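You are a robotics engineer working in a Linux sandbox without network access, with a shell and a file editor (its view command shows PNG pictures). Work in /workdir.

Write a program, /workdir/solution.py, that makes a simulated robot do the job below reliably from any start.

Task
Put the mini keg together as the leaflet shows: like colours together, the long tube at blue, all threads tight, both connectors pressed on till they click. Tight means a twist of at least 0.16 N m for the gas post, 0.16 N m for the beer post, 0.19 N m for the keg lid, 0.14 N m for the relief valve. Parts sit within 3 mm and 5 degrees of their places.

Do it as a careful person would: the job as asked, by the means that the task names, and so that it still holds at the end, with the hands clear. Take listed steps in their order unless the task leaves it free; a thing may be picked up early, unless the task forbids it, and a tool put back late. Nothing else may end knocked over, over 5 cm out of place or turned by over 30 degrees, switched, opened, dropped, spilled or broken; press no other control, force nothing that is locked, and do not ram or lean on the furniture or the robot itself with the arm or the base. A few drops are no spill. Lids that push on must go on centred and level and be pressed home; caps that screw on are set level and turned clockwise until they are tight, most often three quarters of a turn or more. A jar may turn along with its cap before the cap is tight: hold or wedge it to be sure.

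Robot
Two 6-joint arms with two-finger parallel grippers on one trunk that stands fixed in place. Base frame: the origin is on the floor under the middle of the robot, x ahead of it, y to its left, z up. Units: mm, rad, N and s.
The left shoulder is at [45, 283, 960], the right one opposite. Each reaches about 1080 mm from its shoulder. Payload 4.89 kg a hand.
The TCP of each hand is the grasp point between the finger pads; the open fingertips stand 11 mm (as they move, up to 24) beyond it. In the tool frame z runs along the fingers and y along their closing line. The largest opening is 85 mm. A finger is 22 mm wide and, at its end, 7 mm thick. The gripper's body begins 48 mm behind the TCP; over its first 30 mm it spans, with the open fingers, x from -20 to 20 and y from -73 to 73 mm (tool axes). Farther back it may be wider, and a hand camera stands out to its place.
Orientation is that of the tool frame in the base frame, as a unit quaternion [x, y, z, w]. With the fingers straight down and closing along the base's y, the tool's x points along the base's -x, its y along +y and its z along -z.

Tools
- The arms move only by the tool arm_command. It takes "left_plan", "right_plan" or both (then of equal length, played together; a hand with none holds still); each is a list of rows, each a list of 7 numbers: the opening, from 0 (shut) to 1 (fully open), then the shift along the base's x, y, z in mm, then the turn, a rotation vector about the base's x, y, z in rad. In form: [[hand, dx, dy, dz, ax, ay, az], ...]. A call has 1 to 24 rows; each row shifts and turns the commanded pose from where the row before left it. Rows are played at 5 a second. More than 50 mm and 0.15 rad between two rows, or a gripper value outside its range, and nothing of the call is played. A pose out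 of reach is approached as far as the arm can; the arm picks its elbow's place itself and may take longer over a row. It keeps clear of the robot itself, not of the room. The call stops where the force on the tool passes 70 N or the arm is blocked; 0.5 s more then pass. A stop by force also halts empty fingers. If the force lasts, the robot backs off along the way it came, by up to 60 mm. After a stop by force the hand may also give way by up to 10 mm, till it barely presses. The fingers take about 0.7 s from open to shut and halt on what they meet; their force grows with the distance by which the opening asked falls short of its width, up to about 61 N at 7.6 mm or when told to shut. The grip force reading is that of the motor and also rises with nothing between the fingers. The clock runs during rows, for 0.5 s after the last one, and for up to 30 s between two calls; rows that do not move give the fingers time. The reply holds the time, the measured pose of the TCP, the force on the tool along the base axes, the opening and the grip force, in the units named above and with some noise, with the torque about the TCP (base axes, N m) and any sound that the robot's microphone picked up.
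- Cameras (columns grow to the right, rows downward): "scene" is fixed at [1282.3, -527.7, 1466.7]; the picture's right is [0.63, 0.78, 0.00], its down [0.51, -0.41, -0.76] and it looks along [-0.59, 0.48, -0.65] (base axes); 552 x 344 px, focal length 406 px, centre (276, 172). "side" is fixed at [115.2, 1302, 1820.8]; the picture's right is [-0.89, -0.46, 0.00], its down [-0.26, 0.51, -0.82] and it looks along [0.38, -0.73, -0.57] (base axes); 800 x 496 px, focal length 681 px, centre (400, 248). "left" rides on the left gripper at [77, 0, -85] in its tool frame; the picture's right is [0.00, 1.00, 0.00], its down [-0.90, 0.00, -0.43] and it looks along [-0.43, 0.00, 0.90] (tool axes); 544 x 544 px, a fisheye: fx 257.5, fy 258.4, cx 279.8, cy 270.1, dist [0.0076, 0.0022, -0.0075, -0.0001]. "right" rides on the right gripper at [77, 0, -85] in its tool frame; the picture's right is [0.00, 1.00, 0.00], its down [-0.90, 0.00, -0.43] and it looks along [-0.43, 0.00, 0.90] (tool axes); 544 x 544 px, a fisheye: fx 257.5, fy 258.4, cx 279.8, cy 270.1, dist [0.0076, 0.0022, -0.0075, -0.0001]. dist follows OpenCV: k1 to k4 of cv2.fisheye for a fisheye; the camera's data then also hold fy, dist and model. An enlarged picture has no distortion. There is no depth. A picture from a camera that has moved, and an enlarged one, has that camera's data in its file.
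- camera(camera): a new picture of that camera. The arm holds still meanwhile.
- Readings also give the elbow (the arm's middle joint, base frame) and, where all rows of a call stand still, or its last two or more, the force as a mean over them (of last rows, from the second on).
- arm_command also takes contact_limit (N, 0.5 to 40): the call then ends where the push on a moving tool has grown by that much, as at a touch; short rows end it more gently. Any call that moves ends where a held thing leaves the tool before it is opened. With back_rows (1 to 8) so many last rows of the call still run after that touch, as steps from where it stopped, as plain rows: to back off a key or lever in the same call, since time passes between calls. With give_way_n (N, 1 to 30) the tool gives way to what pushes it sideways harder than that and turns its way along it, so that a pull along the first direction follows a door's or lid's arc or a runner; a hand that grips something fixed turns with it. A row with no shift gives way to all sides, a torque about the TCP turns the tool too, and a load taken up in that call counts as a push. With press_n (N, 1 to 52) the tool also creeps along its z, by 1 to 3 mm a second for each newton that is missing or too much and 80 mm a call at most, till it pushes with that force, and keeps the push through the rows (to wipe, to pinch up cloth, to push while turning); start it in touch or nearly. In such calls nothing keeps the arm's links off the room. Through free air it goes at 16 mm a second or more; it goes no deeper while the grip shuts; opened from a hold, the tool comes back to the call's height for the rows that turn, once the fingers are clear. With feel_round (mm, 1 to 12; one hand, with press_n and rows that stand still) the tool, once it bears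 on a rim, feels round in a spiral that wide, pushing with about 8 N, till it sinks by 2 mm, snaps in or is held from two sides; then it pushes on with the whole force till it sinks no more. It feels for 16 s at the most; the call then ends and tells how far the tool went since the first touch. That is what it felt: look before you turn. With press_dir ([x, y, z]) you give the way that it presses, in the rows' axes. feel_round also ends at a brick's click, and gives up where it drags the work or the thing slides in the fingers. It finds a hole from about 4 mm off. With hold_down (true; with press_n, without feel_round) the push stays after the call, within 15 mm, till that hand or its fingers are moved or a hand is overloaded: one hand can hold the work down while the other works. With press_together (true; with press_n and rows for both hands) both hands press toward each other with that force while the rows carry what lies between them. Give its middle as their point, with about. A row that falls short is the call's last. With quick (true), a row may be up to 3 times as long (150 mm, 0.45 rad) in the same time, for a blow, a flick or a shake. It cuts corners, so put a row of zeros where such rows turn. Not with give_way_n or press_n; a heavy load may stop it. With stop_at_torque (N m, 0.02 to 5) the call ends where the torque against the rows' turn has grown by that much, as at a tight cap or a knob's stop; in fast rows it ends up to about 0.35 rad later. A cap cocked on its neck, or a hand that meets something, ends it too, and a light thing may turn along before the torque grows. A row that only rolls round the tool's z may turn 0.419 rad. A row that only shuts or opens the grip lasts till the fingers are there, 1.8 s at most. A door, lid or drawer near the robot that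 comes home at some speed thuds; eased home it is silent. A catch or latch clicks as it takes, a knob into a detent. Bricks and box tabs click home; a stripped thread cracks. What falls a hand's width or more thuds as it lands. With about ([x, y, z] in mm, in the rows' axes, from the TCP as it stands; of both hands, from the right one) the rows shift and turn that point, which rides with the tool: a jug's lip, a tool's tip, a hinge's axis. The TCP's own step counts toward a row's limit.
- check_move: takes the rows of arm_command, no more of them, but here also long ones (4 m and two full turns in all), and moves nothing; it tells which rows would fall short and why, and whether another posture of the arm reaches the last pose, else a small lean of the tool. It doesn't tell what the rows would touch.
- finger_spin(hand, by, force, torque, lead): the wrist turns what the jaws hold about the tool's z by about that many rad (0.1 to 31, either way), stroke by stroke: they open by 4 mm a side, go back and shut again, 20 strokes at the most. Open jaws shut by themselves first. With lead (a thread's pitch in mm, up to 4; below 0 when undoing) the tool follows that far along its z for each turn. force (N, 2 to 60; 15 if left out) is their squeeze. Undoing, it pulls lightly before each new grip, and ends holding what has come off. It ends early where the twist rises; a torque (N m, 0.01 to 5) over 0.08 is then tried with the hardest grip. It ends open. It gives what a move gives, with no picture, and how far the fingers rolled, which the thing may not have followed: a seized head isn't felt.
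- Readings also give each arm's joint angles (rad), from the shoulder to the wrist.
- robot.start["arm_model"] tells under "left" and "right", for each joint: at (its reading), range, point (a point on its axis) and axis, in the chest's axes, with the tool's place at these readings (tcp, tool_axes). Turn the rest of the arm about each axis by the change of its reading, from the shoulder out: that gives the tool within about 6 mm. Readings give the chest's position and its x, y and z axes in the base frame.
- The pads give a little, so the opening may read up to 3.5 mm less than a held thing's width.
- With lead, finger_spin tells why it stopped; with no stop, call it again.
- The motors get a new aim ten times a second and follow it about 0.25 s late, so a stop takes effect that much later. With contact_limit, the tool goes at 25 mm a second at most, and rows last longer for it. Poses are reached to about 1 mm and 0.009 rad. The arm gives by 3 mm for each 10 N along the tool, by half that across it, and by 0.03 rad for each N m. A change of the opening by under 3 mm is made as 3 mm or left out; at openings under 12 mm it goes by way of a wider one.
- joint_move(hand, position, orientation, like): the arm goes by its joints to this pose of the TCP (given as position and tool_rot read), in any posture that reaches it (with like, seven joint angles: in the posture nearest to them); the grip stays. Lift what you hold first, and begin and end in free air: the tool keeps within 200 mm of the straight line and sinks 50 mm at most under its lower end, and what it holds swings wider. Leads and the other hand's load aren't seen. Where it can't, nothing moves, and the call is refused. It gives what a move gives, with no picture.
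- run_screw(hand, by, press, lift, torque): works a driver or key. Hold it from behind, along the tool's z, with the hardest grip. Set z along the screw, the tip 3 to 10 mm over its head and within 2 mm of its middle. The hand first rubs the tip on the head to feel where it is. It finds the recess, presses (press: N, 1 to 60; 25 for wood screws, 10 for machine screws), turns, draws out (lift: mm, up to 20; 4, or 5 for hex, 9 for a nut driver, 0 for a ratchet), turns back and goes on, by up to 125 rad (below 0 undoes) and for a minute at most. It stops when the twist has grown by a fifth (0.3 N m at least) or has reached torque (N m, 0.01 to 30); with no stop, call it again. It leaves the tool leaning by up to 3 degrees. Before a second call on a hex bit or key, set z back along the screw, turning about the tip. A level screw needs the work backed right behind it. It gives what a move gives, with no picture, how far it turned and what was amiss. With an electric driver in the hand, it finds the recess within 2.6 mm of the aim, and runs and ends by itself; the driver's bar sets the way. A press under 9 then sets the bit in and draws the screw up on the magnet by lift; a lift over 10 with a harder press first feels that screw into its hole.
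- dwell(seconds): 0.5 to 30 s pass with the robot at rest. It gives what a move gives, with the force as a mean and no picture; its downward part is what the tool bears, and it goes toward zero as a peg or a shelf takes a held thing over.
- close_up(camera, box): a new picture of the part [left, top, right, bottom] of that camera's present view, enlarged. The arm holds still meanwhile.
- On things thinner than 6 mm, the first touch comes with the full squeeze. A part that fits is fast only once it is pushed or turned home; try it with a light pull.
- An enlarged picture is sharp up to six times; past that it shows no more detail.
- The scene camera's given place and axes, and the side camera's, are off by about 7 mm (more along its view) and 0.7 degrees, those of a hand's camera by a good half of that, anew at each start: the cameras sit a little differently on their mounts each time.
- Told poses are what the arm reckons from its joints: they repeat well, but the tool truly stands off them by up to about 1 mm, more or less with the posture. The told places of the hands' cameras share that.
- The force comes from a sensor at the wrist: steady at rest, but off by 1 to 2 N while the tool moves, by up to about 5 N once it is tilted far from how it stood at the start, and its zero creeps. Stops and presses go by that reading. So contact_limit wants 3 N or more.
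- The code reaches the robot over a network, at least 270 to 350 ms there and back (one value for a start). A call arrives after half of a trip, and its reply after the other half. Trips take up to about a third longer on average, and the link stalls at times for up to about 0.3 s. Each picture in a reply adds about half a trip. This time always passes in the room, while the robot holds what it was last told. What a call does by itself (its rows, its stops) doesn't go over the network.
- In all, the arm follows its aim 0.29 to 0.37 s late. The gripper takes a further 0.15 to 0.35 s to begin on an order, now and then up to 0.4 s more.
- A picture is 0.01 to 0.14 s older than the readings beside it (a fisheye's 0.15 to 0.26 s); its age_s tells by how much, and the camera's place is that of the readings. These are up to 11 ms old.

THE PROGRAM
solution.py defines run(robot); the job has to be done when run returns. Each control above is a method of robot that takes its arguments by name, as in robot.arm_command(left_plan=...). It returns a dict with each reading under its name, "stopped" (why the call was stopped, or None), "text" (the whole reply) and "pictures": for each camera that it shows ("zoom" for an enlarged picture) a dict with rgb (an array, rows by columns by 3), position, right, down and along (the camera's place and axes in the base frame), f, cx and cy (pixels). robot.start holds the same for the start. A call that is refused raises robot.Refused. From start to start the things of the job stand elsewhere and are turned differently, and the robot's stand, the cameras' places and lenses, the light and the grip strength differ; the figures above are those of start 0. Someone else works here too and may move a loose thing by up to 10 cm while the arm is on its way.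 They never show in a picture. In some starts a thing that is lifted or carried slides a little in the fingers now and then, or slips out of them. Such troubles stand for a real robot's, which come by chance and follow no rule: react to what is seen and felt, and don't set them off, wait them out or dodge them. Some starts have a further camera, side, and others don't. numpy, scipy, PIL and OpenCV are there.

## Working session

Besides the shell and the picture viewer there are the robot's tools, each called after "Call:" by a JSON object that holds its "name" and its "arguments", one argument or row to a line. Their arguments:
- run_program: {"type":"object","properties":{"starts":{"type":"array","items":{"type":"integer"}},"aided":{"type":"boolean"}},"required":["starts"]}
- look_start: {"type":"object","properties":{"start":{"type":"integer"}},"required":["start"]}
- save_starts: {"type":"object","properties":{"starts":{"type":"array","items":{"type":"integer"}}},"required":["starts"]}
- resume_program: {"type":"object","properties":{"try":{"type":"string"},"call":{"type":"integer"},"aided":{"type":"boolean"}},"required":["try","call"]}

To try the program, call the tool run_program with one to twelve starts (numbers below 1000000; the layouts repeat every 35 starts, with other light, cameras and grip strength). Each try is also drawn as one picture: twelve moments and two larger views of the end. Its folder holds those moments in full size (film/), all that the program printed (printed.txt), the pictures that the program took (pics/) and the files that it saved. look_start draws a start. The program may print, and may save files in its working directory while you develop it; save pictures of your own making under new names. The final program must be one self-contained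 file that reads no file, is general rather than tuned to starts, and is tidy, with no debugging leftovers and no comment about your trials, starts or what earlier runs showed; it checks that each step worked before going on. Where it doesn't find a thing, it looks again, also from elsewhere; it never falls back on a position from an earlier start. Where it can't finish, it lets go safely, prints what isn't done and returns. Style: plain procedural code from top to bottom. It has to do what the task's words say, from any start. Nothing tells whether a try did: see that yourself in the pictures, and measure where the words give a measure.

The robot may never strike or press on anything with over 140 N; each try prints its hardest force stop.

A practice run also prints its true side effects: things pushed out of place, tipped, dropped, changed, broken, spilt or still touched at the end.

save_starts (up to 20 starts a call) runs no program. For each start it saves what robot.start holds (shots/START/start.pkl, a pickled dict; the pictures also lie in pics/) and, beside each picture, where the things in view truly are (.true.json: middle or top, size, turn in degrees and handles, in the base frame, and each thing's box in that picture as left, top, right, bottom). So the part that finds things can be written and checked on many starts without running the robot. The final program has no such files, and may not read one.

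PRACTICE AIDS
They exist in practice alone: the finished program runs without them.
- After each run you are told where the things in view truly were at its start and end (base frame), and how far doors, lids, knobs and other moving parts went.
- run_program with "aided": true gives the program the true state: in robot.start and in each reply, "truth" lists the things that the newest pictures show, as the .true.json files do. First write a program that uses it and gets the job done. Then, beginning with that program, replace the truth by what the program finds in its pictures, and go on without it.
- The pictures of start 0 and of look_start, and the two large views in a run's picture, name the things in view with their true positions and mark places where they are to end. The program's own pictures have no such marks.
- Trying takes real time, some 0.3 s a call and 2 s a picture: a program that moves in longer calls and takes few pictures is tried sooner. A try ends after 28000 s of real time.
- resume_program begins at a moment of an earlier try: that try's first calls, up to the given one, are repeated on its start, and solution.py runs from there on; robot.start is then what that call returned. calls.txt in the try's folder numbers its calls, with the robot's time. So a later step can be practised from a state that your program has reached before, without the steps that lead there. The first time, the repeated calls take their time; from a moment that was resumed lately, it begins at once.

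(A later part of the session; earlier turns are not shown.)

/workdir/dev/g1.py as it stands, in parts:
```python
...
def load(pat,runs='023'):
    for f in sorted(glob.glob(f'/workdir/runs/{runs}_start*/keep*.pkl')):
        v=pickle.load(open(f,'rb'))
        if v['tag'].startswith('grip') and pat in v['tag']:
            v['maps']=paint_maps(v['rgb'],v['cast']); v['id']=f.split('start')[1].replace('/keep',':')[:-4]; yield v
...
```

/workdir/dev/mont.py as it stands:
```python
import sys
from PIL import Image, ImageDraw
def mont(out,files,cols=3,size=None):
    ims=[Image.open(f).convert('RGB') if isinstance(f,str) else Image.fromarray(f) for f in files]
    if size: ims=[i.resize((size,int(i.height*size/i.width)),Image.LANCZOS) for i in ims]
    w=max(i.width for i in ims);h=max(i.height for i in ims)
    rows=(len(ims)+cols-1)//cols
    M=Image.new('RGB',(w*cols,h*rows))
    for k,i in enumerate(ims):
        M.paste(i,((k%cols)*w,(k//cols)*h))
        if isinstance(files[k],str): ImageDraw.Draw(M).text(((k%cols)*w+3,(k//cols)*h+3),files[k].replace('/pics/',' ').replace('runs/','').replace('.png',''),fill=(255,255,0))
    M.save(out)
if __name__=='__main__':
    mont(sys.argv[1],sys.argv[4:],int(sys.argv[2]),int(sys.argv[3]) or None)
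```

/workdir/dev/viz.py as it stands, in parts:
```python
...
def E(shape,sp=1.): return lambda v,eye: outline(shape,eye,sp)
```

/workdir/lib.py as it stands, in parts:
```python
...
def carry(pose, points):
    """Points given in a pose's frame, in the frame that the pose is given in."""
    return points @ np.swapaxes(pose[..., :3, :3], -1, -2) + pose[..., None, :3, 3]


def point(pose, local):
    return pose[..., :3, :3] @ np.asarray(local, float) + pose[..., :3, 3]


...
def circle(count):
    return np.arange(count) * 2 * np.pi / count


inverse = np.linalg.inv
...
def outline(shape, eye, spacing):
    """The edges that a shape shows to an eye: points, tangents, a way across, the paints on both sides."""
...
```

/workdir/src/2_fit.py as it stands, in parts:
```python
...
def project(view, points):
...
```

```bash
cd /workdir && cat src/7_seat.py src/8_fasten.py src/9_run.py exp/common.py
```

```text
# ---------------------------------------------------------------- setting the parts on their seats

def sight_keg(hand, spot, shape):
    """Measures where the keg stands, by the hand that is over a spot of it; tells whether it is seen."""
    keg = cell["things"]["keg"]
    views = [snapshot(hand, point(keg["pose"], spot), 40), snapshot(hand, heart("keg", keg["pose"]), 80)]
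    spread = np.array([3, 3, 0.15, 1e-4, 1e-4, 0.03])
    pose, match = fit(views, shape_edges(shape, 1.2), keg["pose"], spot, spread, (4, 2, 1, 0.6))
    print("  keg", round(match, 2), point(pose, spot) - point(keg["pose"], spot))  # DEBUG
    [keep("seat", view, shape, pose) for view in views]  # DEBUG
    if match > 0.15:
        keg["pose"] = pose
    return match > 0.15


def held_height(hand, name):
    return (tool_pose(hand) @ cell["things"][name]["grip"])[2, 3] - seat_pose(name, 0)[2, 3]


def tool_over_seat(name, tool, height):
    """The tool pose, near a given one, that holds a part upright at a height over its port."""
    grip = cell["things"][name]["grip"]
    pose = tool @ grip
    upright = frame(turn=unit(np.cross(pose[:3, 2], UP)) * lean(pose)) @ pose
    upright[:3, 3] = seat_pose(name, height)[:3, 3]
    return upright @ inverse(grip)


def lower_in(hand, name):
    """Lowers a part as far as seat and fingers allow, trying round about if it catches; tells whether it is in."""
    thing, part = cell["things"][name], PARTS[name]
    heights = np.arange(part.safe, part.loose - 3.1, -0.5)
    tools = shifted(tool_pose(hand), np.outer(heights - held_height(hand, name), UP))
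    free = ball_clearance(hand, tools, hand_balls(thing["width"]), obstacles(hand), False) > 2.2
    lowest = heights[max(np.argmin(np.append(free, False)) - 1, 0)]
    entered = max(lowest, part.mouth - 8) if thing["kind"] == "tube" else lowest
    height = part.mouth + 3
    for offset in np.concatenate([np.zeros((1, 3)), revolve(circle(6), 1.4, 0)]):
        steer(hand, thing["grip"][:3, 3], seat_pose(name, height)[:3, 3] + offset)
        stopped = nudge(hand, (entered - held_height(hand, name)) * UP, speed=1.2, contact_limit=4)
        if not stopped and entered > lowest:
            axis = (tool_pose(hand) @ thing["grip"])[:3, 2]
            nudge(hand, (lowest - held_height(hand, name)) * axis, speed=3, contact_limit=8)
        if thing["kind"] not in ("tube", "poppet") and held_height(hand, name) > part.safe + 1.5:
            play(hand, np.zeros((2, 6)), press_n=5, press_dir=[0, 0, -1], feel_round=2.5)
        height = held_height(hand, name)
        print("  lowered", name, bool(stopped), round(lowest, 1), (tool_pose(hand) @ thing["grip"])[:3, 3] - seat_pose(name, 0)[:3, 3], round(lean(tool_pose(hand) @ thing["grip"]) / DEG, 1))  # DEBUG
        if not holds(hand, thing["width"]):
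            return False
        if height < part.safe + 1.5:
            return True
        nudge(hand, 3 * UP)
        height += 3
    return False


def set_on_seat(hand, name):
    """Carries a held part over its seat, lines it up and lowers it in; tells whether it went in.

    The grip is measured beside the seat, where the seat's edges cannot be taken for the part's.
    """
    thing, part = cell["things"][name], PARTS[name]
    price, tool = setting(hand, name, held_grip(name), obstacles(hand))
    print("  setting", round(price, 1), grip_tilt(thing["grip"]) / DEG)  # DEBUG
    above = tool_over_seat(name, tool, part.mouth + 25)
    beside = shifted(above, np.copysign(22, dot(tool[:3, 1], tool_pose(hand)[:3, 3] - tool[:3, 3])) * tool[:3, 1])
    if price == np.inf or not travel(hand, beside, rest=2) or not holds(hand, thing["width"]) or not measure_grip(hand, name):
        return False
    move(hand, tool_over_seat(name, tool, part.mouth + 25), speed=10)
    nudge(hand, -18 * UP, speed=5, rest=2, contact_limit=5)
    seen = sight_keg(hand, part.port + min(part.mouth, 28) * UP, cell["things"]["keg"]["shape"])
    if seen and lower_in(hand, name):
        return True
    nudge(hand, (part.mouth + 25 - held_height(hand, name)) * UP, speed=5)
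    if not seen:
        find_keg_again()
    return False


def find_keg_again():
    keg = cell["things"]["keg"]
    if not find_again("keg", keg["pose"]):
        raise GivingUp("the keg cannot be found")


def keg_with(name, pose):
    """The keg's shape with a part on it."""
    keg = cell["things"]["keg"]
    return keg["shape"] + [dict(body, pose=inverse(keg["pose"]) @ pose @ body["pose"]) for body in PARTS[name].shape]


def see_on_seat(name, trials):
    """Measures a part on the keg from two sides; gives its pose, or None. All poses are in the keg's frame."""
    thing, keg = cell["things"][name], cell["things"]["keg"]
    for _ in range(3):
        thing["pose"] = keg["pose"] @ trials[-1]
        target = seat_pose(name, max(PARTS[name].loose + thing["shape"][0]["z"].max() - 25, 12))[:3, 3]
        views = look_with_any_hand(target, 200, 55, slant=40 * DEG)
        views += look_with_any_hand(target, 200, 55, views, slant=30 * DEG)
        bare = [dict(view, free=view["free"].copy()) for view in views]
        for view in bare:
            cloud = carry(trials[0], thing["cloud"])
            blot(view["free"], view, carry(keg["pose"], cloud[cloud[:, 2] > PLATE]), 2, 0)
        spread = np.array([3, 3, 1, 1e-4, 1e-4, 0.03])
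        keg_pose, keg_match = fit(bare, shape_edges(keg["shape"], 1.2), keg["pose"], PARTS[name].port, spread, (6, 3, 1.2, 0.6))
        if keg_match > 0.2:
            break
        print("  KEG LOST", round(keg_match, 2))  # DEBUG
        find_keg_again()

    def edges(_, eye):
        columns = outline(thing["shape"], eye, 0.8)
        seen = ~hidden(keg["shape"], carry(trials[0], columns[0]), point(trials[0], eye))
        return [column[seen] for column in columns]

    spread = np.array([1, 1, 4, 0.08, 0.08, 0.2])
    fits = [fit(views, edges, keg_pose @ trial, heart(name, np.eye(4)), spread, (3, 1.5, 0.7)) for trial in trials]
    pose, match = max(fits, key=lambda found: found[1])
    on_keg = inverse(keg_pose) @ pose
    print("  on seat", name, round(keg_match, 2), keg_pose[:3, 3] - keg["pose"][:3, 3], round(match, 2), on_keg[:3, 3] - PARTS[name].port, round(lean(pose) / DEG, 1), (turn_between(np.eye(4), on_keg)[2] / DEG).round(1))  # DEBUG
    [keep("on " + name, view, thing["shape"], pose) for view in views]  # DEBUG
    tell(cell["robot"], name)  # DEBUG
    keg["pose"] = shifted(keg_pose, (keg["pose"][2, 3] - keg_pose[2, 3]) * UP)
    thing["pose"] = keg["pose"] @ on_keg
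    return on_keg if match > 0.16 else None


# ---------------------------------------------------------------- fastening

# A threaded part's width, the height of the fingertips on it, its lead, and the twist in N m that counts as tight.
THREADS = {"post": (27.4, 3.5, 1.5, 0.16), "lid": (57.8, 5, 2.0, 0.19), "valve": (25.2, 12, 1.25, 0.14)}


def reach_from_above(name, opening, tips, yaws, turn=0.0):
    """Brings a hand straight down round a part on its seat, till the fingertips are so far over the part's lower end.

    Of the yaws, it takes the one that leaves the wrist most room for a turn. Gives the hand, or None.
    """
    thing, part = cell["things"][name], PARTS[name]
    height = thing["pose"][2, 3] - seat_pose(name, 0)[2, 3]
    top = thing["shape"][0]["z"].max()
    tools = seat_pose(name, height + top + 10 + fingertip(opening)) @ about(2, yaws) @ DOWNWARD
    middle = frame(tools[0, :3, 3]) @ DOWNWARD
    hand = min(HANDS, key=lambda side: strain(side, middle) + 1e-4 * length(middle[:3, 3] - tool_pose(side)[:3, 3]))
    rolls = abs(posture(hand, np.stack([tools, tools @ about(2, -turn)]))[0][..., 3])
    cell["opening"][hand] = opening
    if not travel(hand, tools[np.argmin(np.maximum(rolls[0] + 0.2, rolls[1]))], rest=2):
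        return None
    if not sight_keg(hand, part.port + (height + top / 2) * UP, keg_with(name, thing["pose"])):
        return None
    steer(hand, fingertip(opening) * UP, seat_pose(name, height + top + 6)[:3, 3])
    sinking = fingertip(max(opening - 14, 0)) - fingertip(opening)
    if nudge(hand, (tips + sinking - top - 6) * UP, speed=4, contact_limit=6):
        back_off(hand)
        return None
    return hand


def push_home(name):
    """Pushes a tube that sticks in its port down with the shut fingers."""
    hand = reach_from_above(name, 0, cell["things"][name]["shape"][0]["z"].max() + 3, circle(12))
    if hand:
        nudge(hand, -40 * UP, speed=2, contact_limit=5)
        play(hand, np.zeros((10, 6)), press_n=25)
        back_off(hand)


def twist(hand):
    """The torque, in N m, with which something resists a clockwise turn of the tool."""
    return cell["reading"][hand + "_wrist_torque"][2]


def screw_down(name, loose):
    """Tightens a part, after running it down its thread if it is loose; tells whether the twist was reached.

    While it tightens, the hand also presses the keg onto the table, so that it cannot turn along.
    """
    width, tips, lead, tight = THREADS[cell["things"][name]["kind"]]
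    hand = reach_from_above(name, width + 14, tips, circle(12))
    if hand is None:
        return False
    if loose:
        cell["reading"] = cell["robot"].finger_spin(hand=hand, by=25, lead=lead)
        cell["aim"][hand] = tool_pose(hand)
        tell(cell["robot"], name)  # DEBUG
    tool = tool_pose(hand)
    move(hand, tool @ about(2, -1 - posture(hand, tool)[0][3]), rest=2)
    idle, degrees, rising = twist(hand), 1, False
    set_jaws(hand, width - 12)
    play(hand, np.zeros((8, 6)), press_n=12, hold_down=True)
    for count in range(50):
        steps = [np.append(np.zeros(3), -DEG * UP)] * degrees + [np.zeros(6)] * 2
        stopped = play(hand, steps, **({"stop_at_torque": 1.5 * tight} if degrees > 1 else {}))
        reached = twist(hand) - idle
        enough = reached > 1.7 * tight
        if (enough and degrees == 0) or posture(hand, tool_pose(hand))[0][3] > 2.7:
            break
        if stopped:
            play(hand, np.zeros((8, 6)), press_n=12, hold_down=True)
        rising = rising or stopped or reached > tight
        degrees = 0 if enough else 1 if rising or count < 2 else 8
    print("  twist", name, round(reached, 2), count)  # DEBUG
    cell["aim"][hand] = tool_pose(hand)
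    back_off(hand)
    return reached > 1.4 * tight


def press_on(name, yaw):
    """Turns a connector's barb to where the leaflet shows it and presses it on; tells whether it clicked."""
    hand = reach_from_above(name, 39, 15.5, yaw + np.array([-0.5, 0.5]) * np.pi, -yaw)
    if hand is None:
        return False
    set_jaws(hand, 13)
    tool = tool_pose(hand)
    turned = frame(tool[:3, 3], -yaw * UP) @ frame(-tool[:3, 3]) @ tool
    move(hand, turned, rest=1)
    cell["things"][name]["pose"] = tool_pose(hand) @ inverse(tool) @ cell["things"][name]["pose"]
    clicked = False
    for force in (15, 30, 42, 52):
        if clicked or length(turn_between(tool_pose(hand), turned)) > 2.5 * DEG:
            break
        play(hand, np.zeros((12, 6)), press_n=force)
        clicked = heard("snap") or heard("click")
        print("  pressed", force, clicked)  # DEBUG
    back_off(hand)
    return clicked


# ---------------------------------------------------------------- the job

def locate(name):
    """Makes sure of where a loose part lies."""
    thing = cell["things"][name]
    if thing["pose"] is not None:
        found = find_again(name, thing["pose"])
    else:
        found = find_near(name, thing.get("lost at", work_frame()[:3, 3]))
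    if not found:
        raise GivingUp(f"the {name} cannot be found")


def pick_up(name):
    """Takes a part whose pose is known; tells whether it is then held in a way that suits its seat."""
    plan = plan_pick(name)
    if plan is None:
        raise GivingUp(f"the {name} lies where no hand can grip it")
    hand, tool, grip, suits = plan
    print("  plan", hand, round(grip["tilt"] / DEG), grip["width"], round(grip["price"], 1), suits)  # DEBUG
    if take(hand, name, tool, grip):
        return suits
    print("  TAKE FAILED")  # DEBUG
    cell["things"][name]["failed"].append((hand, grip["tilt"]))
    return False


def deliver(name, located):
    """Brings a part from where it lies onto its seat and lets go of it there."""
    thing = cell["things"][name]
    for attempt in range(9):
        print(name, cell["robot"].n, cell["reading"]["time_s"])  # DEBUG
        if attempt or not located:
            locate(name)
        tries = 2 * pick_up(name)
        if not cell["held"]:
            continue
        hand = cell["holder"]
        for _ in range(tries):
            if holds(hand, thing["width"]) and set_on_seat(hand, name):
                let_go(hand)
                return
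            print("  SET FAILED")  # DEBUG
        if holds(hand, thing["width"]):
            put_down(hand, name)
        if cell["held"]:
            print("  DROPPED")  # DEBUG
            thing["lost at"] = np.append(heart(name, tool_pose(hand) @ thing["grip"])[:2], TABLE)
            cell["held"] = None
    raise GivingUp(f"the {name} could not be set on its seat")


def check_seat(name, heights):
    """Looks for a part on its seat at some heights; gives its height, its offset, its lean and its yaw, or None."""
    keg = cell["things"]["keg"]
    yaw = turn_between(keg["pose"], cell["things"][name]["pose"])[2]
    trials = frame(PARTS[name].port + np.outer(heights, UP), yaw * UP)
    pose = see_on_seat(name, trials)
    if pose is None:
        return None
    return pose[2, 3] - PLATE, length((heart(name, pose) - PARTS[name].port)[:2]), lean(pose), turn_between(np.eye(4), pose)[2]


def set_part(name):
    """Gets a part to rest squarely on its seat; gives its height and its yaw."""
    part, seen = PARTS[name], None
    for _ in range(4):
        draw_keg_near()
        deliver(name, located=seen is not None)
        released = cell["things"][name]["pose"][2, 3] - seat_pose(name, 0)[2, 3]
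        seen = check_seat(name, np.arange(part.loose, max(released, part.loose + 3) + 1, 3))
        if seen and seen[0] < part.safe + 1.5 and seen[1] < 3.5 and seen[2] < 9 * DEG:
            return seen[0], seen[3]
        print("  NOT SEATED")  # DEBUG
        if not seen:
            cell["things"][name].update({"pose": None, "lost at": seat_pose(name, -PLATE)[:3, 3]})
    raise GivingUp(f"the {name} does not stay on its seat")


def fasten(name, height, yaw):
    """Screws, presses or pushes a part home, and sees that it is there."""
    thing, part = cell["things"][name], PARTS[name]
    fast, tilt = thing["kind"] in ("tube", "poppet"), 0
    for attempt in range(6):
        if fast and height < part.home + 1.8 and tilt < 4 * DEG and (thing["kind"] != "connector" or abs(yaw) < 3.5 * DEG):
            return
        if attempt == 5:
            raise GivingUp(f"the {name} could not be brought home")
        if thing["kind"] in THREADS:
            fast = screw_down(name, loose=height > part.home + 1.8)
        elif thing["kind"] == "connector":
            fast = press_on(name, yaw) or fast
        else:
            push_home(name)
        seen = check_seat(name, np.arange(part.home, max(height, part.home + 3) + 1, 3))
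        if not seen:
            raise GivingUp(f"the {name} is no longer seen on its seat")
        height, _, tilt, yaw = seen


def assemble(remaining):
    """Fits the parts in the leaflet's order, striking each off the list once it is home."""
    for hand in HANDS:
        park(hand)
        if not calibrate(hand):
            nudge(hand, np.array([60.0, 0, 0]))
            calibrate(hand)
    if not find_everything():
        raise GivingUp("the keg and the boards cannot be found")
    save_cell(cell["robot"])  # DEBUG
    things = cell["things"]
    keg_place = things["keg"]["pose"][:3, 3].copy()
    while remaining:
        name = remaining[0]
        fasten(name, *set_part(name))
        things["keg"] = describe("keg", keg_with(name, seat_pose(name, PARTS[name].home)), things["keg"]["pose"])
        things[name]["pose"] = None
        remaining.pop(0)
        print("DONE", name)  # DEBUG
        save_cell(cell["robot"])  # DEBUG
    for _ in range(3):
        way_back = (keg_place - things["keg"]["pose"][:3, 3]) * (1, 1, 0)
        if length(way_back) > 40:
            move_keg(way_back - 12 * unit(way_back))


def clear_hands():
    """Puts down what is still held and takes both hands away."""
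    if cell["held"]:
        try:
            put_down(cell["holder"], cell["held"])
        except GivingUp:
            nudge(cell["holder"], -400 * UP, speed=5, contact_limit=4)
            let_go(cell["holder"])
    cell["held"] = None
    for hand in HANDS:
        park(hand)


def run(robot):
    set_up(robot)
    remaining = list(PARTS)
    remaining = choose(remaining)  # DEBUG
    try:
        assemble(remaining)
        print("The keg is put together.")
    except (GivingUp, robot.Refused) as trouble:
        print(f"Stopped: {trouble}. Not done: {', '.join(remaining) or 'putting the keg back'}.")
    clear_hands()


# ---- development only
import sys, pickle, time, traceback
np.set_printoptions(precision=2,suppress=True,linewidth=200)
TRUTH={}
NAMES={'mini keg':'keg','short dip tube':'short tube','long dip tube':'long tube','keg lid':'lid','relief valve':'valve'}
def note_truth(r):
    for t in r.get('truth') or []:
        if isinstance(t,str): continue
        n=NAMES.get(t['name'],t['name'])
        if n=='poppet':
            ks=[k for k in TRUTH if k.startswith('poppet')]
            near=[k for k in ks if length(np.subtract(TRUTH[k]['centre'],t['centre']))<120]
            n=near[0] if near else 'poppet%d'%len(ks)
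        TRUTH[n]=t
class Spy:
    def __init__(s,r): s.r=r; s.start=r.start; s.Refused=r.Refused; s.n=0; s.last=r.start; s.take(r.start)
    def take(s,x):
        t=x.get('truth')
        if isinstance(t,dict): t=t.get('things')
        note_truth({'truth':t})
    def note(s,k,a,x):
        h=a.get('hand') or ('left' if 'left_plan' in a else 'right'); rows=a.get(h+'_plan')
        t='%d %s %s %s'%(s.n,x.get('time_s',''),k[:5],{p:q for p,q in a.items() if not p.endswith('_plan')} or '')
        if rows: t+=' %s x%d o%.1f %s %s'%(h[0],len(rows),rows[-1][0]*85,np.sum(rows,axis=0)[1:4].round(1),np.sum(rows,axis=0)[4:].round(2))
        if h+'_position' in x: t+=' -> p%s f%s t%s w%s j%.2f %s'%(x[h+'_position'],x.get(h+'_mean force') or x[h+'_wrist_force'],x[h+'_wrist_torque'],x[h+'_gripper_width'],x[h+'_joint angles'][-1],' | '.join(l for l in x['text'].split('\n') if not l.startswith(('left_','right_','chest','time','truth')) and 'joints allow' not in l)[:200])
        open('calls.log','a').write(' '.join(t.replace(',','').replace("'",'').split())+'\n')
    def __getattr__(s,k):
        def f(**a):
            x=getattr(s.r,k)(**a); s.n+=1; s.last=x; s.take(x)
            try: s.note(k,a,x)
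            except Exception as e: print('note',e,list(x))
            return x
        return f
def slim(v,**k):
    return None if v is None else dict({a:b for a,b in v.items() if a not in('maps',)},**k)
main=run
def choose(r): return r
def run(robot):
    sys.stdout=open('log.txt','w',buffering=1)
    try: main(Spy(robot))
    except Exception: traceback.print_exc(file=sys.stdout)
KEPT=[]
def keep(tag,view,shape,pose):
    KEPT.append(dict(slim(view),tag=tag,shape=shape,fit=pose)); pickle.dump(KEPT[-1],open('keep%03d.pkl'%len(KEPT),'wb'))
def tell(robot,n):
    if not TRUTH: return
    r=robot.camera(camera='scene'); k=TRUTH['keg']; K=frame([*k['centre'][:2],740],[0,0,k['yaw']*DEG])
    for m,t in TRUTH.items():
        if m==n or ('poppet' in n and 'poppet' in m and t['centre'][2]>800 and length(point(inverse(K),t['centre'])-PARTS[n].port)<60): print('  TRUE',m,point(inverse(K),t['centre']),t['tilt'],t['yaw']-k['yaw'],np.subtract(t['foot_top_z'],880),'keg',k['centre'],k['yaw'],'call',robot.n)
def save_cell(robot):
    pickle.dump({k:v for k,v in cell.items() if k not in('robot','reading')},open('cell%04d.pkl'%robot.n,'wb'))
def resume(robot,path=None):
    robot.start=dict(robot.start,pictures={h:robot.camera(camera=h)['pictures'][h] for h in HANDS})
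    if 'left_position' not in robot.start: robot.start=dict(robot.dwell(seconds=.5),pictures=robot.start['pictures'])
    set_up(robot)
    if path:
        try: cell.update(pickle.load(open('/workdir/runs/'+path,'rb'))); print('loaded')
        except Exception as e: print('no load',e)
```

```bash
cd /workdir && grep -h -E "lowered (gas|beer) poppet" runs/023_start*/log.txt | sed 's/ *lowered //' | tr -s ' ' | paste - - ; cat dev/g2.py; cd dev; export OMP_NUM_THREADS=1 OPENBLAS_NUM_THREADS=1; time python3 g2.py poppet 2>&1 | cut -c1-150 | tr -s ' ' | tail -70
```

```text
gas poppet False 12.7 [-0.11 -0.2 12.49] 0.2	beer poppet False 10.7 [-0.38 0.22 11.48] 0.3
gas poppet True 8.7 [ 0.28 0.05 11.58] 0.2	beer poppet False 12.7 [-0.14 0.1 12.63] 0.4
gas poppet True 8.7 [-0.25 0.21 11.52] 0.2	beer poppet True 9.2 [-0.17 0.26 12.15] 0.3
gas poppet False 12.7 [-0.34 0.19 13.25] 0.3	beer poppet False 12.7 [-0.05 0.26 13.38] 0.1
gas poppet False 12.7 [-0.14 -0.09 13.45] 0.3	gas poppet False 8.7 [-0.38 0.07 11.06] 0.2
beer poppet False 10.7 [ 0.37 0.21 11.44] 0.2	gas poppet False 12.7 [-0.03 0.11 12.5 ] 0.3
beer poppet False 12.7 [ 0.27 -0.49 13.27] 0.1	gas poppet True 9.7 [ 0.14 0.42 11.56] 0.2
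beer poppet True 8.7 [-0.02 -0.09 11.7 ] 0.2	gas poppet True 8.7 [-0.41 0.23 11.72] 0.2
beer poppet True 8.7 [-0.3 0.12 11.64] 0.3	gas poppet True 8.7 [ 0.03 0.26 11.69] 0.3
beer poppet True 8.7 [-0.25 -0.31 20.2 ] 0.4	beer poppet True 8.7 [ 1.19 0.44 19.82] 0.3
beer poppet True 8.7 [ 0.95 1.19 15.7 ] 0.4	beer poppet True 8.7 [-0.55 1.39 16. ] 0.4
beer poppet True 8.7 [-0.8 0.26 17.91] 0.2	beer poppet True 8.7 [-0.97 -1.09 20.15] 0.2
beer poppet True 8.7 [ 0.03 -1.19 20.25] 0.2	beer poppet True 9.2 [ 0.16 0.28 19.77] 0.2
beer poppet True 9.2 [ 1.38 -0.4 19.82] 0.3	beer poppet True 9.2 [ 0.38 0.9 15.82] 0.3
beer poppet True 9.2 [-0.22 0.9 15.62] 0.3	beer poppet True 9.2 [-0.43 0.56 15.72] 0.3
beer poppet True 9.2 [-0.68 -1.85 15.88] 0.5	beer poppet True 9.2 [ 0.68 -1.07 15.79] 0.0
gas poppet True 12.7 [-0.27 -0.75 17.08] 0.2	gas poppet False 12.7 [ 1.63 -0.05 12.28] 0.2
beer poppet True 8.7 [ 0.23 -0.68 12.64] 0.3	beer poppet False 12.7 [ 0.18 0.02 13.51] 0.3
gas poppet True 9.7 [ 0.39 0.28 12.81] 0.4	beer poppet True 8.7 [-0.42 -0.23 11.82] 0.4
from g1 import *
import io,contextlib
lib.keep=lambda *a:None
def remask(v):
    v['free']=np.ones_like(v['free']); b=hand_balls(v['opening']); b=b[b[:,2]>-80]; blot(v['free'],v,b[:,:3],b[:,3]+.5,0)
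    pad = grid((-11.2, 11.2), (-0.35, 7), (0, -38)) + (0, v["opening"] / 2, fingertip(v["opening"]))
    for c in (pad, pad * (1, -1, 1)): cv2.fillConvexPoly(v["free"], cv2.convexHull(np.rint(project(v, c)).astype(np.int32)), 0)
def one(v):
    n=v['tag'][5:]; remask(v); cell['things']={n:dict(describe(n,v['shape']),grip=v['fit'],width=v['opening'])}
    o=io.StringIO(); t=time.time()
    with contextlib.redirect_stdout(o): measure_grip(n,[v,v] if 'tube' in n else [v])
    return f"{v['id']} {grip_tilt(v['fit'])/DEG:.0f} y{v['fit'][1,3]:.1f} {time.time()-t:.0f}s "+' '.join(o.getvalue().replace('in hand '+n,'|').split())
if __name__=='__main__':
    import multiprocessing as mp; cv2.setNumThreads(1)
    L=list(load(sys.argv[1])); ids={v['id'] for v in L}
    second=[v for v in L if v['id'][:-3]+'%03d'%(int(v['id'][-3:])+1) not in ids]
    for o in mp.Pool(2).imap(one,second): print(o)
0:016 77 y1.3 1s | 0.32 0.32 [0.12 0.21 0.37] [-0.01 0.85 -0.04] 0.9
0:023 53 y0.6 1s | 0.31 0.31 [ 0.04 0.46 -0.02] [-0.34 0.03 -0.46] 16.0
1:017 17 y1.1 1s | 0.37 0.4 [-0.65 0.36 0.03] [ 0.09 -1.22 0.03] -0.3
1:023 68 y1.2 1s | 0.32 0.38 [0.18 0.51 0.47] [-0.05 0.98 -0.12] 30.3
10:016 16 y0.2 1s | 0.44 0.44 [-0.13 0.11 0.12] [-0.3 -0.09 -0.09] 0.1
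10:022 53 y0.1 1s | 0.28 0.25 [ 0. 0.14 -0.03] [ 0.12 -0.01 0.16] 16.5
11:017 77 y0.9 1s | 0.34 0.34 [-0.1 0. -0.34] [-0.02 -0.57 -0.08] -0.6
11:024 79 y-0.2 1s | 0.32 0.32 [-0.08 -0.27 -0.03] [ 0.02 -0.27 0.12] -0.4
2:014 75 y0.1 1s | 0.32 0.3 [ 0.04 0.1 -0.03] [-0.1 0.05 -0.36] 10.1
3:014 3 y-1.1 1s | 0.33 0.37 [ 0.07 -0.71 0.14] [0.55 0.35 0.02] -30.8
3:021 53 y-0.5 1s | 0.29 0.3 [-0.02 -0.42 0.06] [0.02 0.05 0.03] 16.6
4:014 76 y0.9 1s | 0.31 0.35 [-0.09 0.27 0.07] [-0.04 0. -0.15] 34.3
4:020 78 y-0.7 1s | 0.31 0.27 [0.15 0.35 0.48] [-0.03 0.94 -0.14] 2.0
5:014 78 y-0.3 1s | 0.3 0.29 [ 0.06 0.07 -0. ] [0.04 0.11 0.21] -0.0
5:020 4 y-0.1 1s | 0.3 0.31 [-0.16 -0.02 -0.03] [-0.18 -0.4 -0.01] -12.3
6:016 1 y0.4 1s | 0.31 0.34 [-0.08 0.16 0.14] [0.11 0.04 0. ] -14.9
6:022 2 y-1.0 1s | 0.3 0.33 [-0.1 -0.81 0.17] [0.8 0.03 0.03] -24.9
7:023 50 y0.4 1s | 0.29 0.37 [ 8.81 -0.13 -0.05] [ 0.16 19.26 0.12] 19.3
7:030 38 y0.3 1s | 0.32 0.3 [-0.1 0.34 -0.08] [ 0.32 -0.37 0.25] -0.2
7:033 39 y0.8 1s | 0.33 0.33 [0.16 0.54 0.09] [0.32 0.54 0.25] -0.2
8:018 75 y-0.7 1s | 0.3 0.3 [-0.05 0.14 -0.18] [-0.06 -0.35 -0.24] 36.0
8:024 40 y0.2 1s | 0.23 0.3 [0.21 0.13 4.35] [-0.27 -0.03 -0.23] -0.0
8:031 76 y0.1 1s | 0.34 0.32 [-0.04 0.14 0.02] [-0.02 -0.13 -0.08] -3.8
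9:016 53 y-0.0 1s | 0.29 0.28 [ 0.04 0.08 -0.05] [-0.07 0.02 -0.1 ] 14.7
9:023 53 y-0.1 1s | 0.33 0.33 [ 0.1 -0.08 -0.07] [0.07 0.08 0.09] 26.6
real	0m11.413s
user	0m18.667s
sys	0m0.737s
```

```bash
cd /workdir && cat dev/g1.py dev/viz.py kn.py | cut -c1-220; rm -f pics/m.png; python3 kn.py r330 4 023_start1:23 023_start7:22,23,30 023_start8:23,24 023_start4:14 023_start6:22
```

```text
import sys; sys.path.insert(0,'/workdir/dev')
from viz import *
import glob
def load(pat,runs='023'):
    for f in sorted(glob.glob(f'/workdir/runs/{runs}_start*/keep*.pkl')):
        v=pickle.load(open(f,'rb'))
        if v['tag'].startswith('grip') and pat in v['tag']:
            v['maps']=paint_maps(v['rgb'],v['cast']); v['id']=f.split('start')[1].replace('/keep',':')[:-4]; yield v
def evidence(v,pose,cols,reach=1.0):
    p,n,miss,st=find_edges(v,lambda *_:cols,pose,reach,0)
    return float(np.sum(st*np.exp(-.5*(miss/.35)**2))/(len(st)+3))
if __name__=='__main__':
  ims=[]
  for v in load('long tube'):
    g=v['fit']; shape=v['shape']; top=shape[0]['z'].max(); piv=point(g,(0,0,top-3))
    ds=np.arange(-25,25.1,.5); S=[]
    longer=[lathe([(-14,3.85,METAL),(-3,3.85,METAL)])]; shaft=[lathe([(2,3.85,METAL),(14,3.85,METAL)])]; end=[lathe([(0,0,METAL),(0,2.7,METAL),(2,3.85,METAL),(30,3.85,METAL)])]
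    for d in ds:
        q=frame(piv,(0,d/top,0))@frame(-piv)@g; eye=point(inverse(q),v['pose'][:3,3]); r=[]
        for sh,sel in((end,lambda c:c[0][:,2]<2.01),(shaft,lambda c:abs(c[1][:,2])>.9),(longer,lambda c:abs(c[1][:,2])>.9)):
            c=outline(sh,eye,.6); k=sel(c); r.append(evidence(v,q,[x[k] for x in c]))
        S.append(r)
    S=np.array(S); tot=S[:,0]+.5*(S[:,1]-S[:,2]); b=tot.argmax(); far=abs(ds-ds[b])>2.5
    print(v['id'],'best',ds[b],S[b],round(tot[b],2),'second',ds[far][tot[far].argmax()],round(tot[far].max(),2),'| end only',ds[S[:,0].argmax()])
    q=frame(piv,(0,ds[b]/top,0))@frame(-piv)@g
    ims.append(draw(v,[(E([lathe([(0,2.7,METAL),(2,3.85,METAL),(9,3.85,METAL)])],3),q)],3.5,165,v['id']))
  mont('/workdir/pics/m.png',ims,8)
import sys; sys.path.insert(0,'/workdir/dev')
from lib import *
import lib,pickle,time
from mont import mont
np.set_printoptions(precision=2,suppress=True,linewidth=200)
def draw(view,items,crop=None,size=300,text=''):
    im=view['rgb'].astype(np.uint8)
    uvs=[project(view,carry(p,e(view,point(inverse(p),view['pose'][:3,3]))[0])) for e,p in items]
    if crop is None: lo=np.zeros(2); s=size/max(im.shape[:2])
    else:
        uv=uvs[0]; c=(uv.max(0)+uv.min(0))/2; h=(uv.max(0)-uv.min(0)).max()/2*crop; lo=c-h; s=size/(2*h)
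    im=cv2.warpAffine(im,np.array([[s,0,-lo[0]*s],[0,s,-lo[1]*s]]),(size,size),flags=cv2.INTER_CUBIC)
    for uv in uvs:
        for u in (uv-lo)*s:
            if abs(u).max()<1e4: cv2.circle(im,(int(u[0]*16),int(u[1]*16)),10,(0,255,255),-1,cv2.LINE_AA,4)
    cv2.putText(im,text,(2,12),0,.42,(255,255,255),1,cv2.LINE_AA)
    return im
def E(shape,sp=1.): return lambda v,eye: outline(shape,eye,sp)
import sys; sys.path.insert(0,'/workdir/dev')
from viz import *
import os
# usage: kn.py size cols run:n,n,n-m ... (keep numbers; prefix size with r for raw)
if os.path.exists('pics/m.png'): os.remove('pics/m.png')
ims=[]; raw=sys.argv[1][0]=='r'
for a in sys.argv[3:]:
    r,ns=a.split(':')
    for p in ns.split(','):
        lo,hi=(p.split('-')*2)[:2] if '-' not in p else p.split('-')
        for n in range(int(lo),int(hi)+1):
            v=pickle.load(open(f'runs/{r}/keep{n:03d}.pkl','rb'))
            ims.append(draw(v,[] if raw else [(E(v['shape'],2),v['fit'])],None,int(sys.argv[1].lstrip('r')),f"{r[9:]} {n} {v['tag']}"))
mont('pics/m.png',ims,int(sys.argv[2]))
```

View /workdir/pics/m.png

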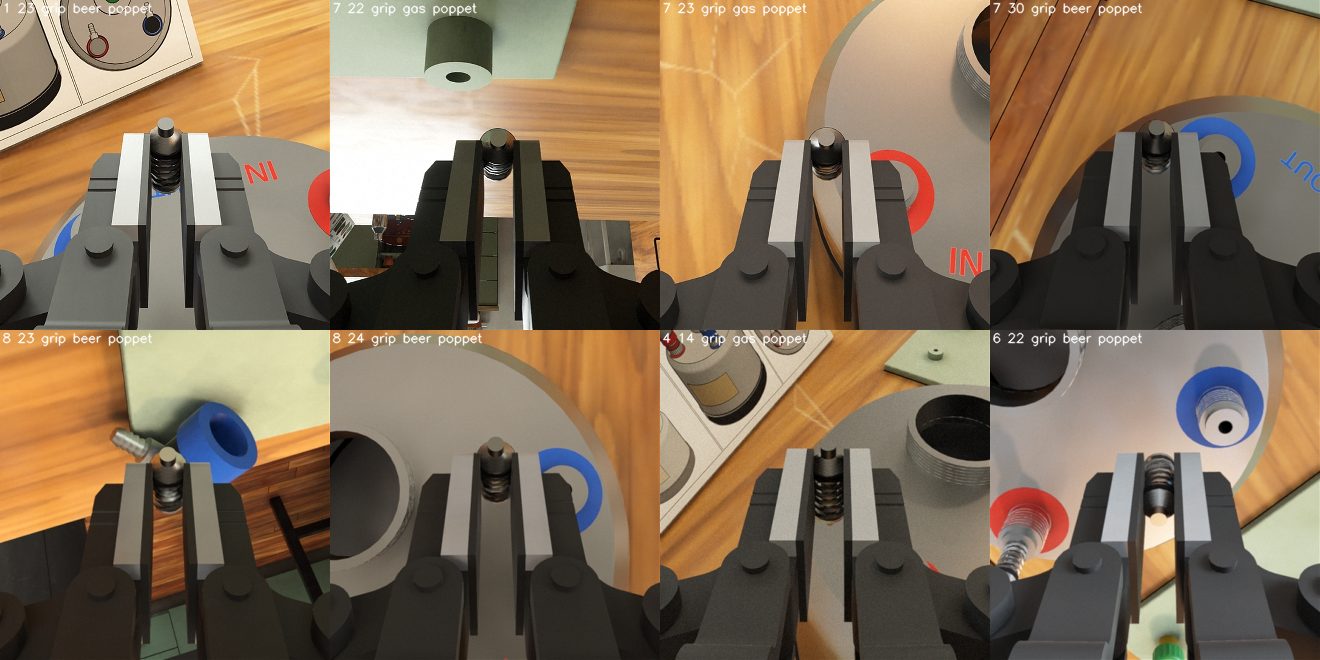

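```bash
cd /workdir && for s in 8 7; do echo == $s; awk '/^beer poppet/{p=1} p{print} /DONE beer poppet/{exit}' runs/023_start$s/log.txt | tr -s ' ' | cut -c1-170 | grep -v -E "^ (keg|lowered beer poppet True 9)" | head -32; done
```

```text
== 8
beer poppet 239 491.6
 inspect beer poppet [np.float64(0.2)] 0.32 [ 788.72 -243.4 754.23] 0.3
 plan right 62 9.4 2.4 True
 still there beer poppet 0.37 0.79 [ 0.24 -0.69 0.03]
 gripped beer poppet 9.4 [-0.1, 3.6, 0.1] [ 0.17 -0.05 -0.22]
 in hand beer poppet 0.24 0.35 [-0.08 0.59 5.27] [ 0.25 21.83 -0.03]
 setting 1.8 40.05683251584141
 in hand beer poppet 0.3 0.3 [-0.11 -0.37 -0.06] [0.52 0.48 0.43]
 lowered beer poppet True 8.7 [ 0.23 -0.68 12.64] 0.3
 on seat beer poppet 0.33 [ 0.45 -0.43 -0.37] 0.06 [ 3.08 0.04 14.18] 14.5 50.2
 NOT SEATED
beer poppet 269 555.7
 inspect beer poppet [np.float64(0.09), np.float64(0.05), np.float64(0.04)] 0.16 [ 583.77 -147.38 757.7 ] 2.9
 inspect beer poppet [np.float64(0.11), np.float64(0.05), np.float64(0.04)] 0.16 [ 529.93 -120.73 754.82] 0.1
 inspect beer poppet [np.float64(0.16), np.float64(0.05), np.float64(0.02)] 0.37 [864.01 233.57 751.72] 1.6
 plan left -105 9.4 1.1 False
 still there beer poppet 0.37 0.68 [-0.61 -0.79 0.32]
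 gripped beer poppet 9.4 [0.0, -0.1, -0.5] [-0.09 0.14 0.23]
 in hand beer poppet 0.4 0.4 [-0.43 0.12 -0.27] [ 0.09 -0.31 0.34]
beer poppet 311 659.3
 inspect beer poppet [np.float64(0.23), np.float64(0.13), np.float64(0.01)] 0.34 [779.97 362.16 753.53] -0.3
 plan left 80 9.4 1.0 True
 still there beer poppet 0.41 0.78 [ 0.34 -0.51 0.34]
 gripped beer poppet 9.4 [1.2, 0.2, -0.1] [ 0.38 0.01 -0.54]
 in hand beer poppet 0.29 0.29 [-0.16 0.01 1.16] [-0.02 4.08 -0.05]
 setting 3.6 76.01926562925898
 in hand beer poppet 0.31 0.31 [0.28 0.04 0.34] [-0. 0.34 -0.01]
 lowered beer poppet False 12.7 [ 0.18 0.02 13.51] 0.3
 on seat beer poppet 0.32 [ 0.15 0.62 -0.15] 0.35 [ 1.6 0.86 11.45] 2.5 -119.6
 TRUE poppet3 [ 47.18 -35.81 166. ] 0 -133.0 [11. 41.] keg [782.0, 45.0, 817.0] 59.0 call 340
 TRUE poppet6 [ 74.8 -39.05 191. ] 9 -133.0 [36. 67.] keg [782.0, 45.0, 817.0] 59.0 call 340
DONE beer poppet
== 7
beer poppet 303 612.3
 inspect beer poppet [np.float64(0.25), np.float64(0.01)] 0.35 [ 861.99 -183.89 753.23] -0.5
 plan right -90 9.4 0.6 False
 still there beer poppet 0.36 0.85 [-0.03 -0.28 -0.48]
 gripped beer poppet 9.3 [-0.9, 0.3, -0.3] [ 0.04 -0.14 0.18]
 in hand beer poppet 0.38 0.38 [ 0.3 -0.23 0.04] [-0. 1.52 -0.08]
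beer poppet 322 663.0
 inspect beer poppet [np.float64(0.24), np.float64(0.04)] 0.35 [ 757.63 -212.78 754.14] 0.3
 plan right 55 9.4 2.8 True
 still there beer poppet 0.41 0.79 [ 0.19 -0.07 -0.09]
 gripped beer poppet 9.3 [-1.4, 1.6, -0.2] [ 0.12 -0.27 0.16]
 in hand beer poppet 0.27 0.36 [ 3.52 0.05 -0.25] [-0.05 17.32 -0.06]
 setting 2.1 37.56591419972281
 in hand beer poppet 0.33 0.33 [0.22 0.3 0.13] [ 0.46 -0.72 0.36]
 lowered beer poppet True 8.7 [-0.25 -0.31 20.2 ] 0.4
 lowered beer poppet True 8.7 [ 1.19 0.44 19.82] 0.3
 lowered beer poppet True 8.7 [ 0.95 1.19 15.7 ] 0.4
 lowered beer poppet True 8.7 [-0.55 1.39 16. ] 0.4
 lowered beer poppet True 8.7 [-0.8 0.26 17.91] 0.2
 lowered beer poppet True 8.7 [-0.97 -1.09 20.15] 0.2
 lowered beer poppet True 8.7 [ 0.03 -1.19 20.25] 0.2
 SET FAILED
 setting 2.1 38.285991444983935
 in hand beer poppet 0.32 0.32 [-0.07 0.46 0. ] [-0.46 -0.41 -0.36]
 SET FAILED
Stopped: there is no place to put the beer poppet down. Not done: beer poppet, gas post, beer post, lid, valve, gas connector, beer connector.
```

```bash
cd /workdir && grep -h "in hand" runs/023_start*/log.txt | tr -s ' ' | python3 -c "
import sys,re
for l in sys.stdin:
    n=re.findall(r'-?\d+\.?\d*',l); v=list(map(float,n))
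    if max(abs(x) for x in v[-6:-3])>1.5 and 'long' not in l or abs(v[-2])>3: print(l.strip())
"; rm -f pics/m.png; python3 kn.py 400 3 023_start7:29,30,33 023_start8:23,24,26
```

```text
in hand gas poppet 0.27 0.27 [0.43 0.47 1.6 ] [-0.14 3.63 -0.79]
in hand beer post 0.21 0.31 [2.91 0.13 0.37] [-0.01 0.66 0.06]
in hand valve 0.4 0.4 [-0.15 -0.18 1.68] [-0.45 -0.33 0.26]
in hand valve 0.59 0.59 [ 0.24 -1.19 1.71] [ 0.52 -1.65 0.53]
in hand lid 0.31 0.31 [1.11 0.29 2.46] [-0.29 1.42 -0. ]
in hand beer poppet 0.36 0.36 [ 1.07 -0.02 2.15] [0. 4.19 0.02]
in hand gas connector 0.29 0.29 [0.79 0.24 0.72] [-0.11 4.06 0.49]
in hand gas poppet 0.32 0.32 [0.68 0.12 1.85] [-0.08 4.19 -0.4 ]
in hand gas poppet 0.31 0.31 [-1.73 -0.56 -0.39] [ 0.54 -2.53 -0. ]
in hand valve 0.53 0.53 [-0.54 -0.04 1.98] [ 0.5 -0.53 0. ]
in hand gas poppet 0.29 0.29 [0.55 0.23 1.54] [-0.12 3.68 -0.74]
in hand valve 0.55 0.55 [-0.99 -0.04 1.85] [ 0.64 -0.54 0. ]
in hand short tube 0.29 0.29 [1.86 0.14 1.14] [-0.34 2.59 -0.2 ]
in hand gas poppet 0.29 0.29 [0.62 0.28 0.93] [-0.25 3.94 -0.36]
in hand beer poppet 0.27 0.36 [ 3.52 0.05 -0.25] [-0.05 17.32 -0.06]
in hand gas poppet 0.29 0.29 [ 0.12 -0.77 1.38] [0.18 3.73 1.03]
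in hand beer poppet 0.24 0.35 [-0.08 0.59 5.27] [ 0.25 21.83 -0.03]
in hand beer poppet 0.29 0.29 [-0.16 0.01 1.16] [-0.02 4.08 -0.05]
in hand lid 0.33 0.33 [ 1.03 -0.06 2.13] [0.22 1.75 0. ]
```

View /workdir/pics/m.png

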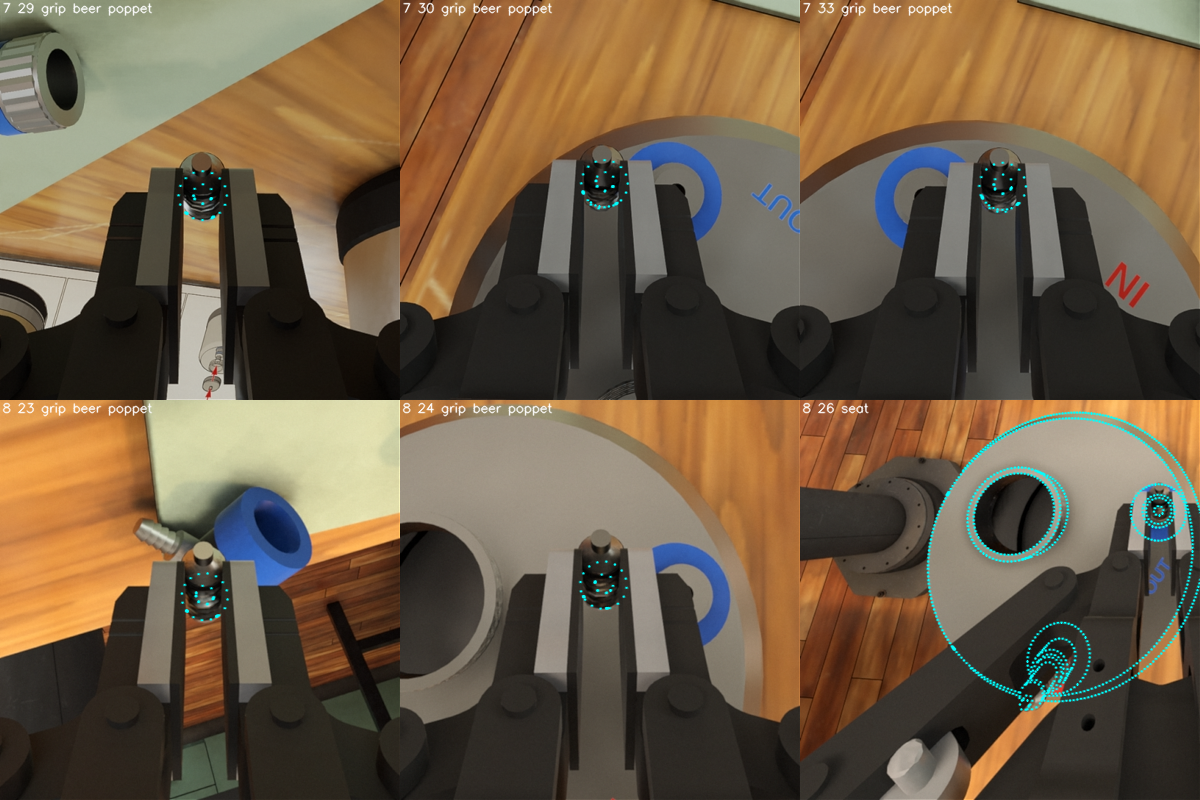

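```bash
cd /workdir; cat > dev/g3.py <<'E'
from g1 import *
ims=[]
for v in load('poppet'):
    if v['id'] in ('4:014','11:017','5:014','6:022'):
        g=v['fit']; v['rgb']=(255*(v['rgb']/255)**.55).astype(np.uint8)
        c=project(v,point(g,(0,0,14))); 
        for items in ([(E(v['shape'],30),g)],[(E(v['shape'],.8),g)]):
            im=v['rgb']; s=3.; lo=c-(28,85)
            o=cv2.warpAffine(im,np.array([[s,0,-lo[0]*s],[0,s,-lo[1]*s]]),(168,510),flags=cv2.INTER_CUBIC)
            if len(ims)%2:
                for u in (project(v,carry(g,outline(v['shape'],point(inverse(g),v['pose'][:3,3]),.8)[0]))-lo)*s: cv2.circle(o,(int(u[0]),int(u[1])),1,(0,255,255),-1)
            ims.append(o)
cv2.imwrite('/workdir/pics/m.png',np.hstack(ims)[...,::-1])
E
rm -f pics/m.png; cd dev; python3 g3.py
```

```text
(no output)
```

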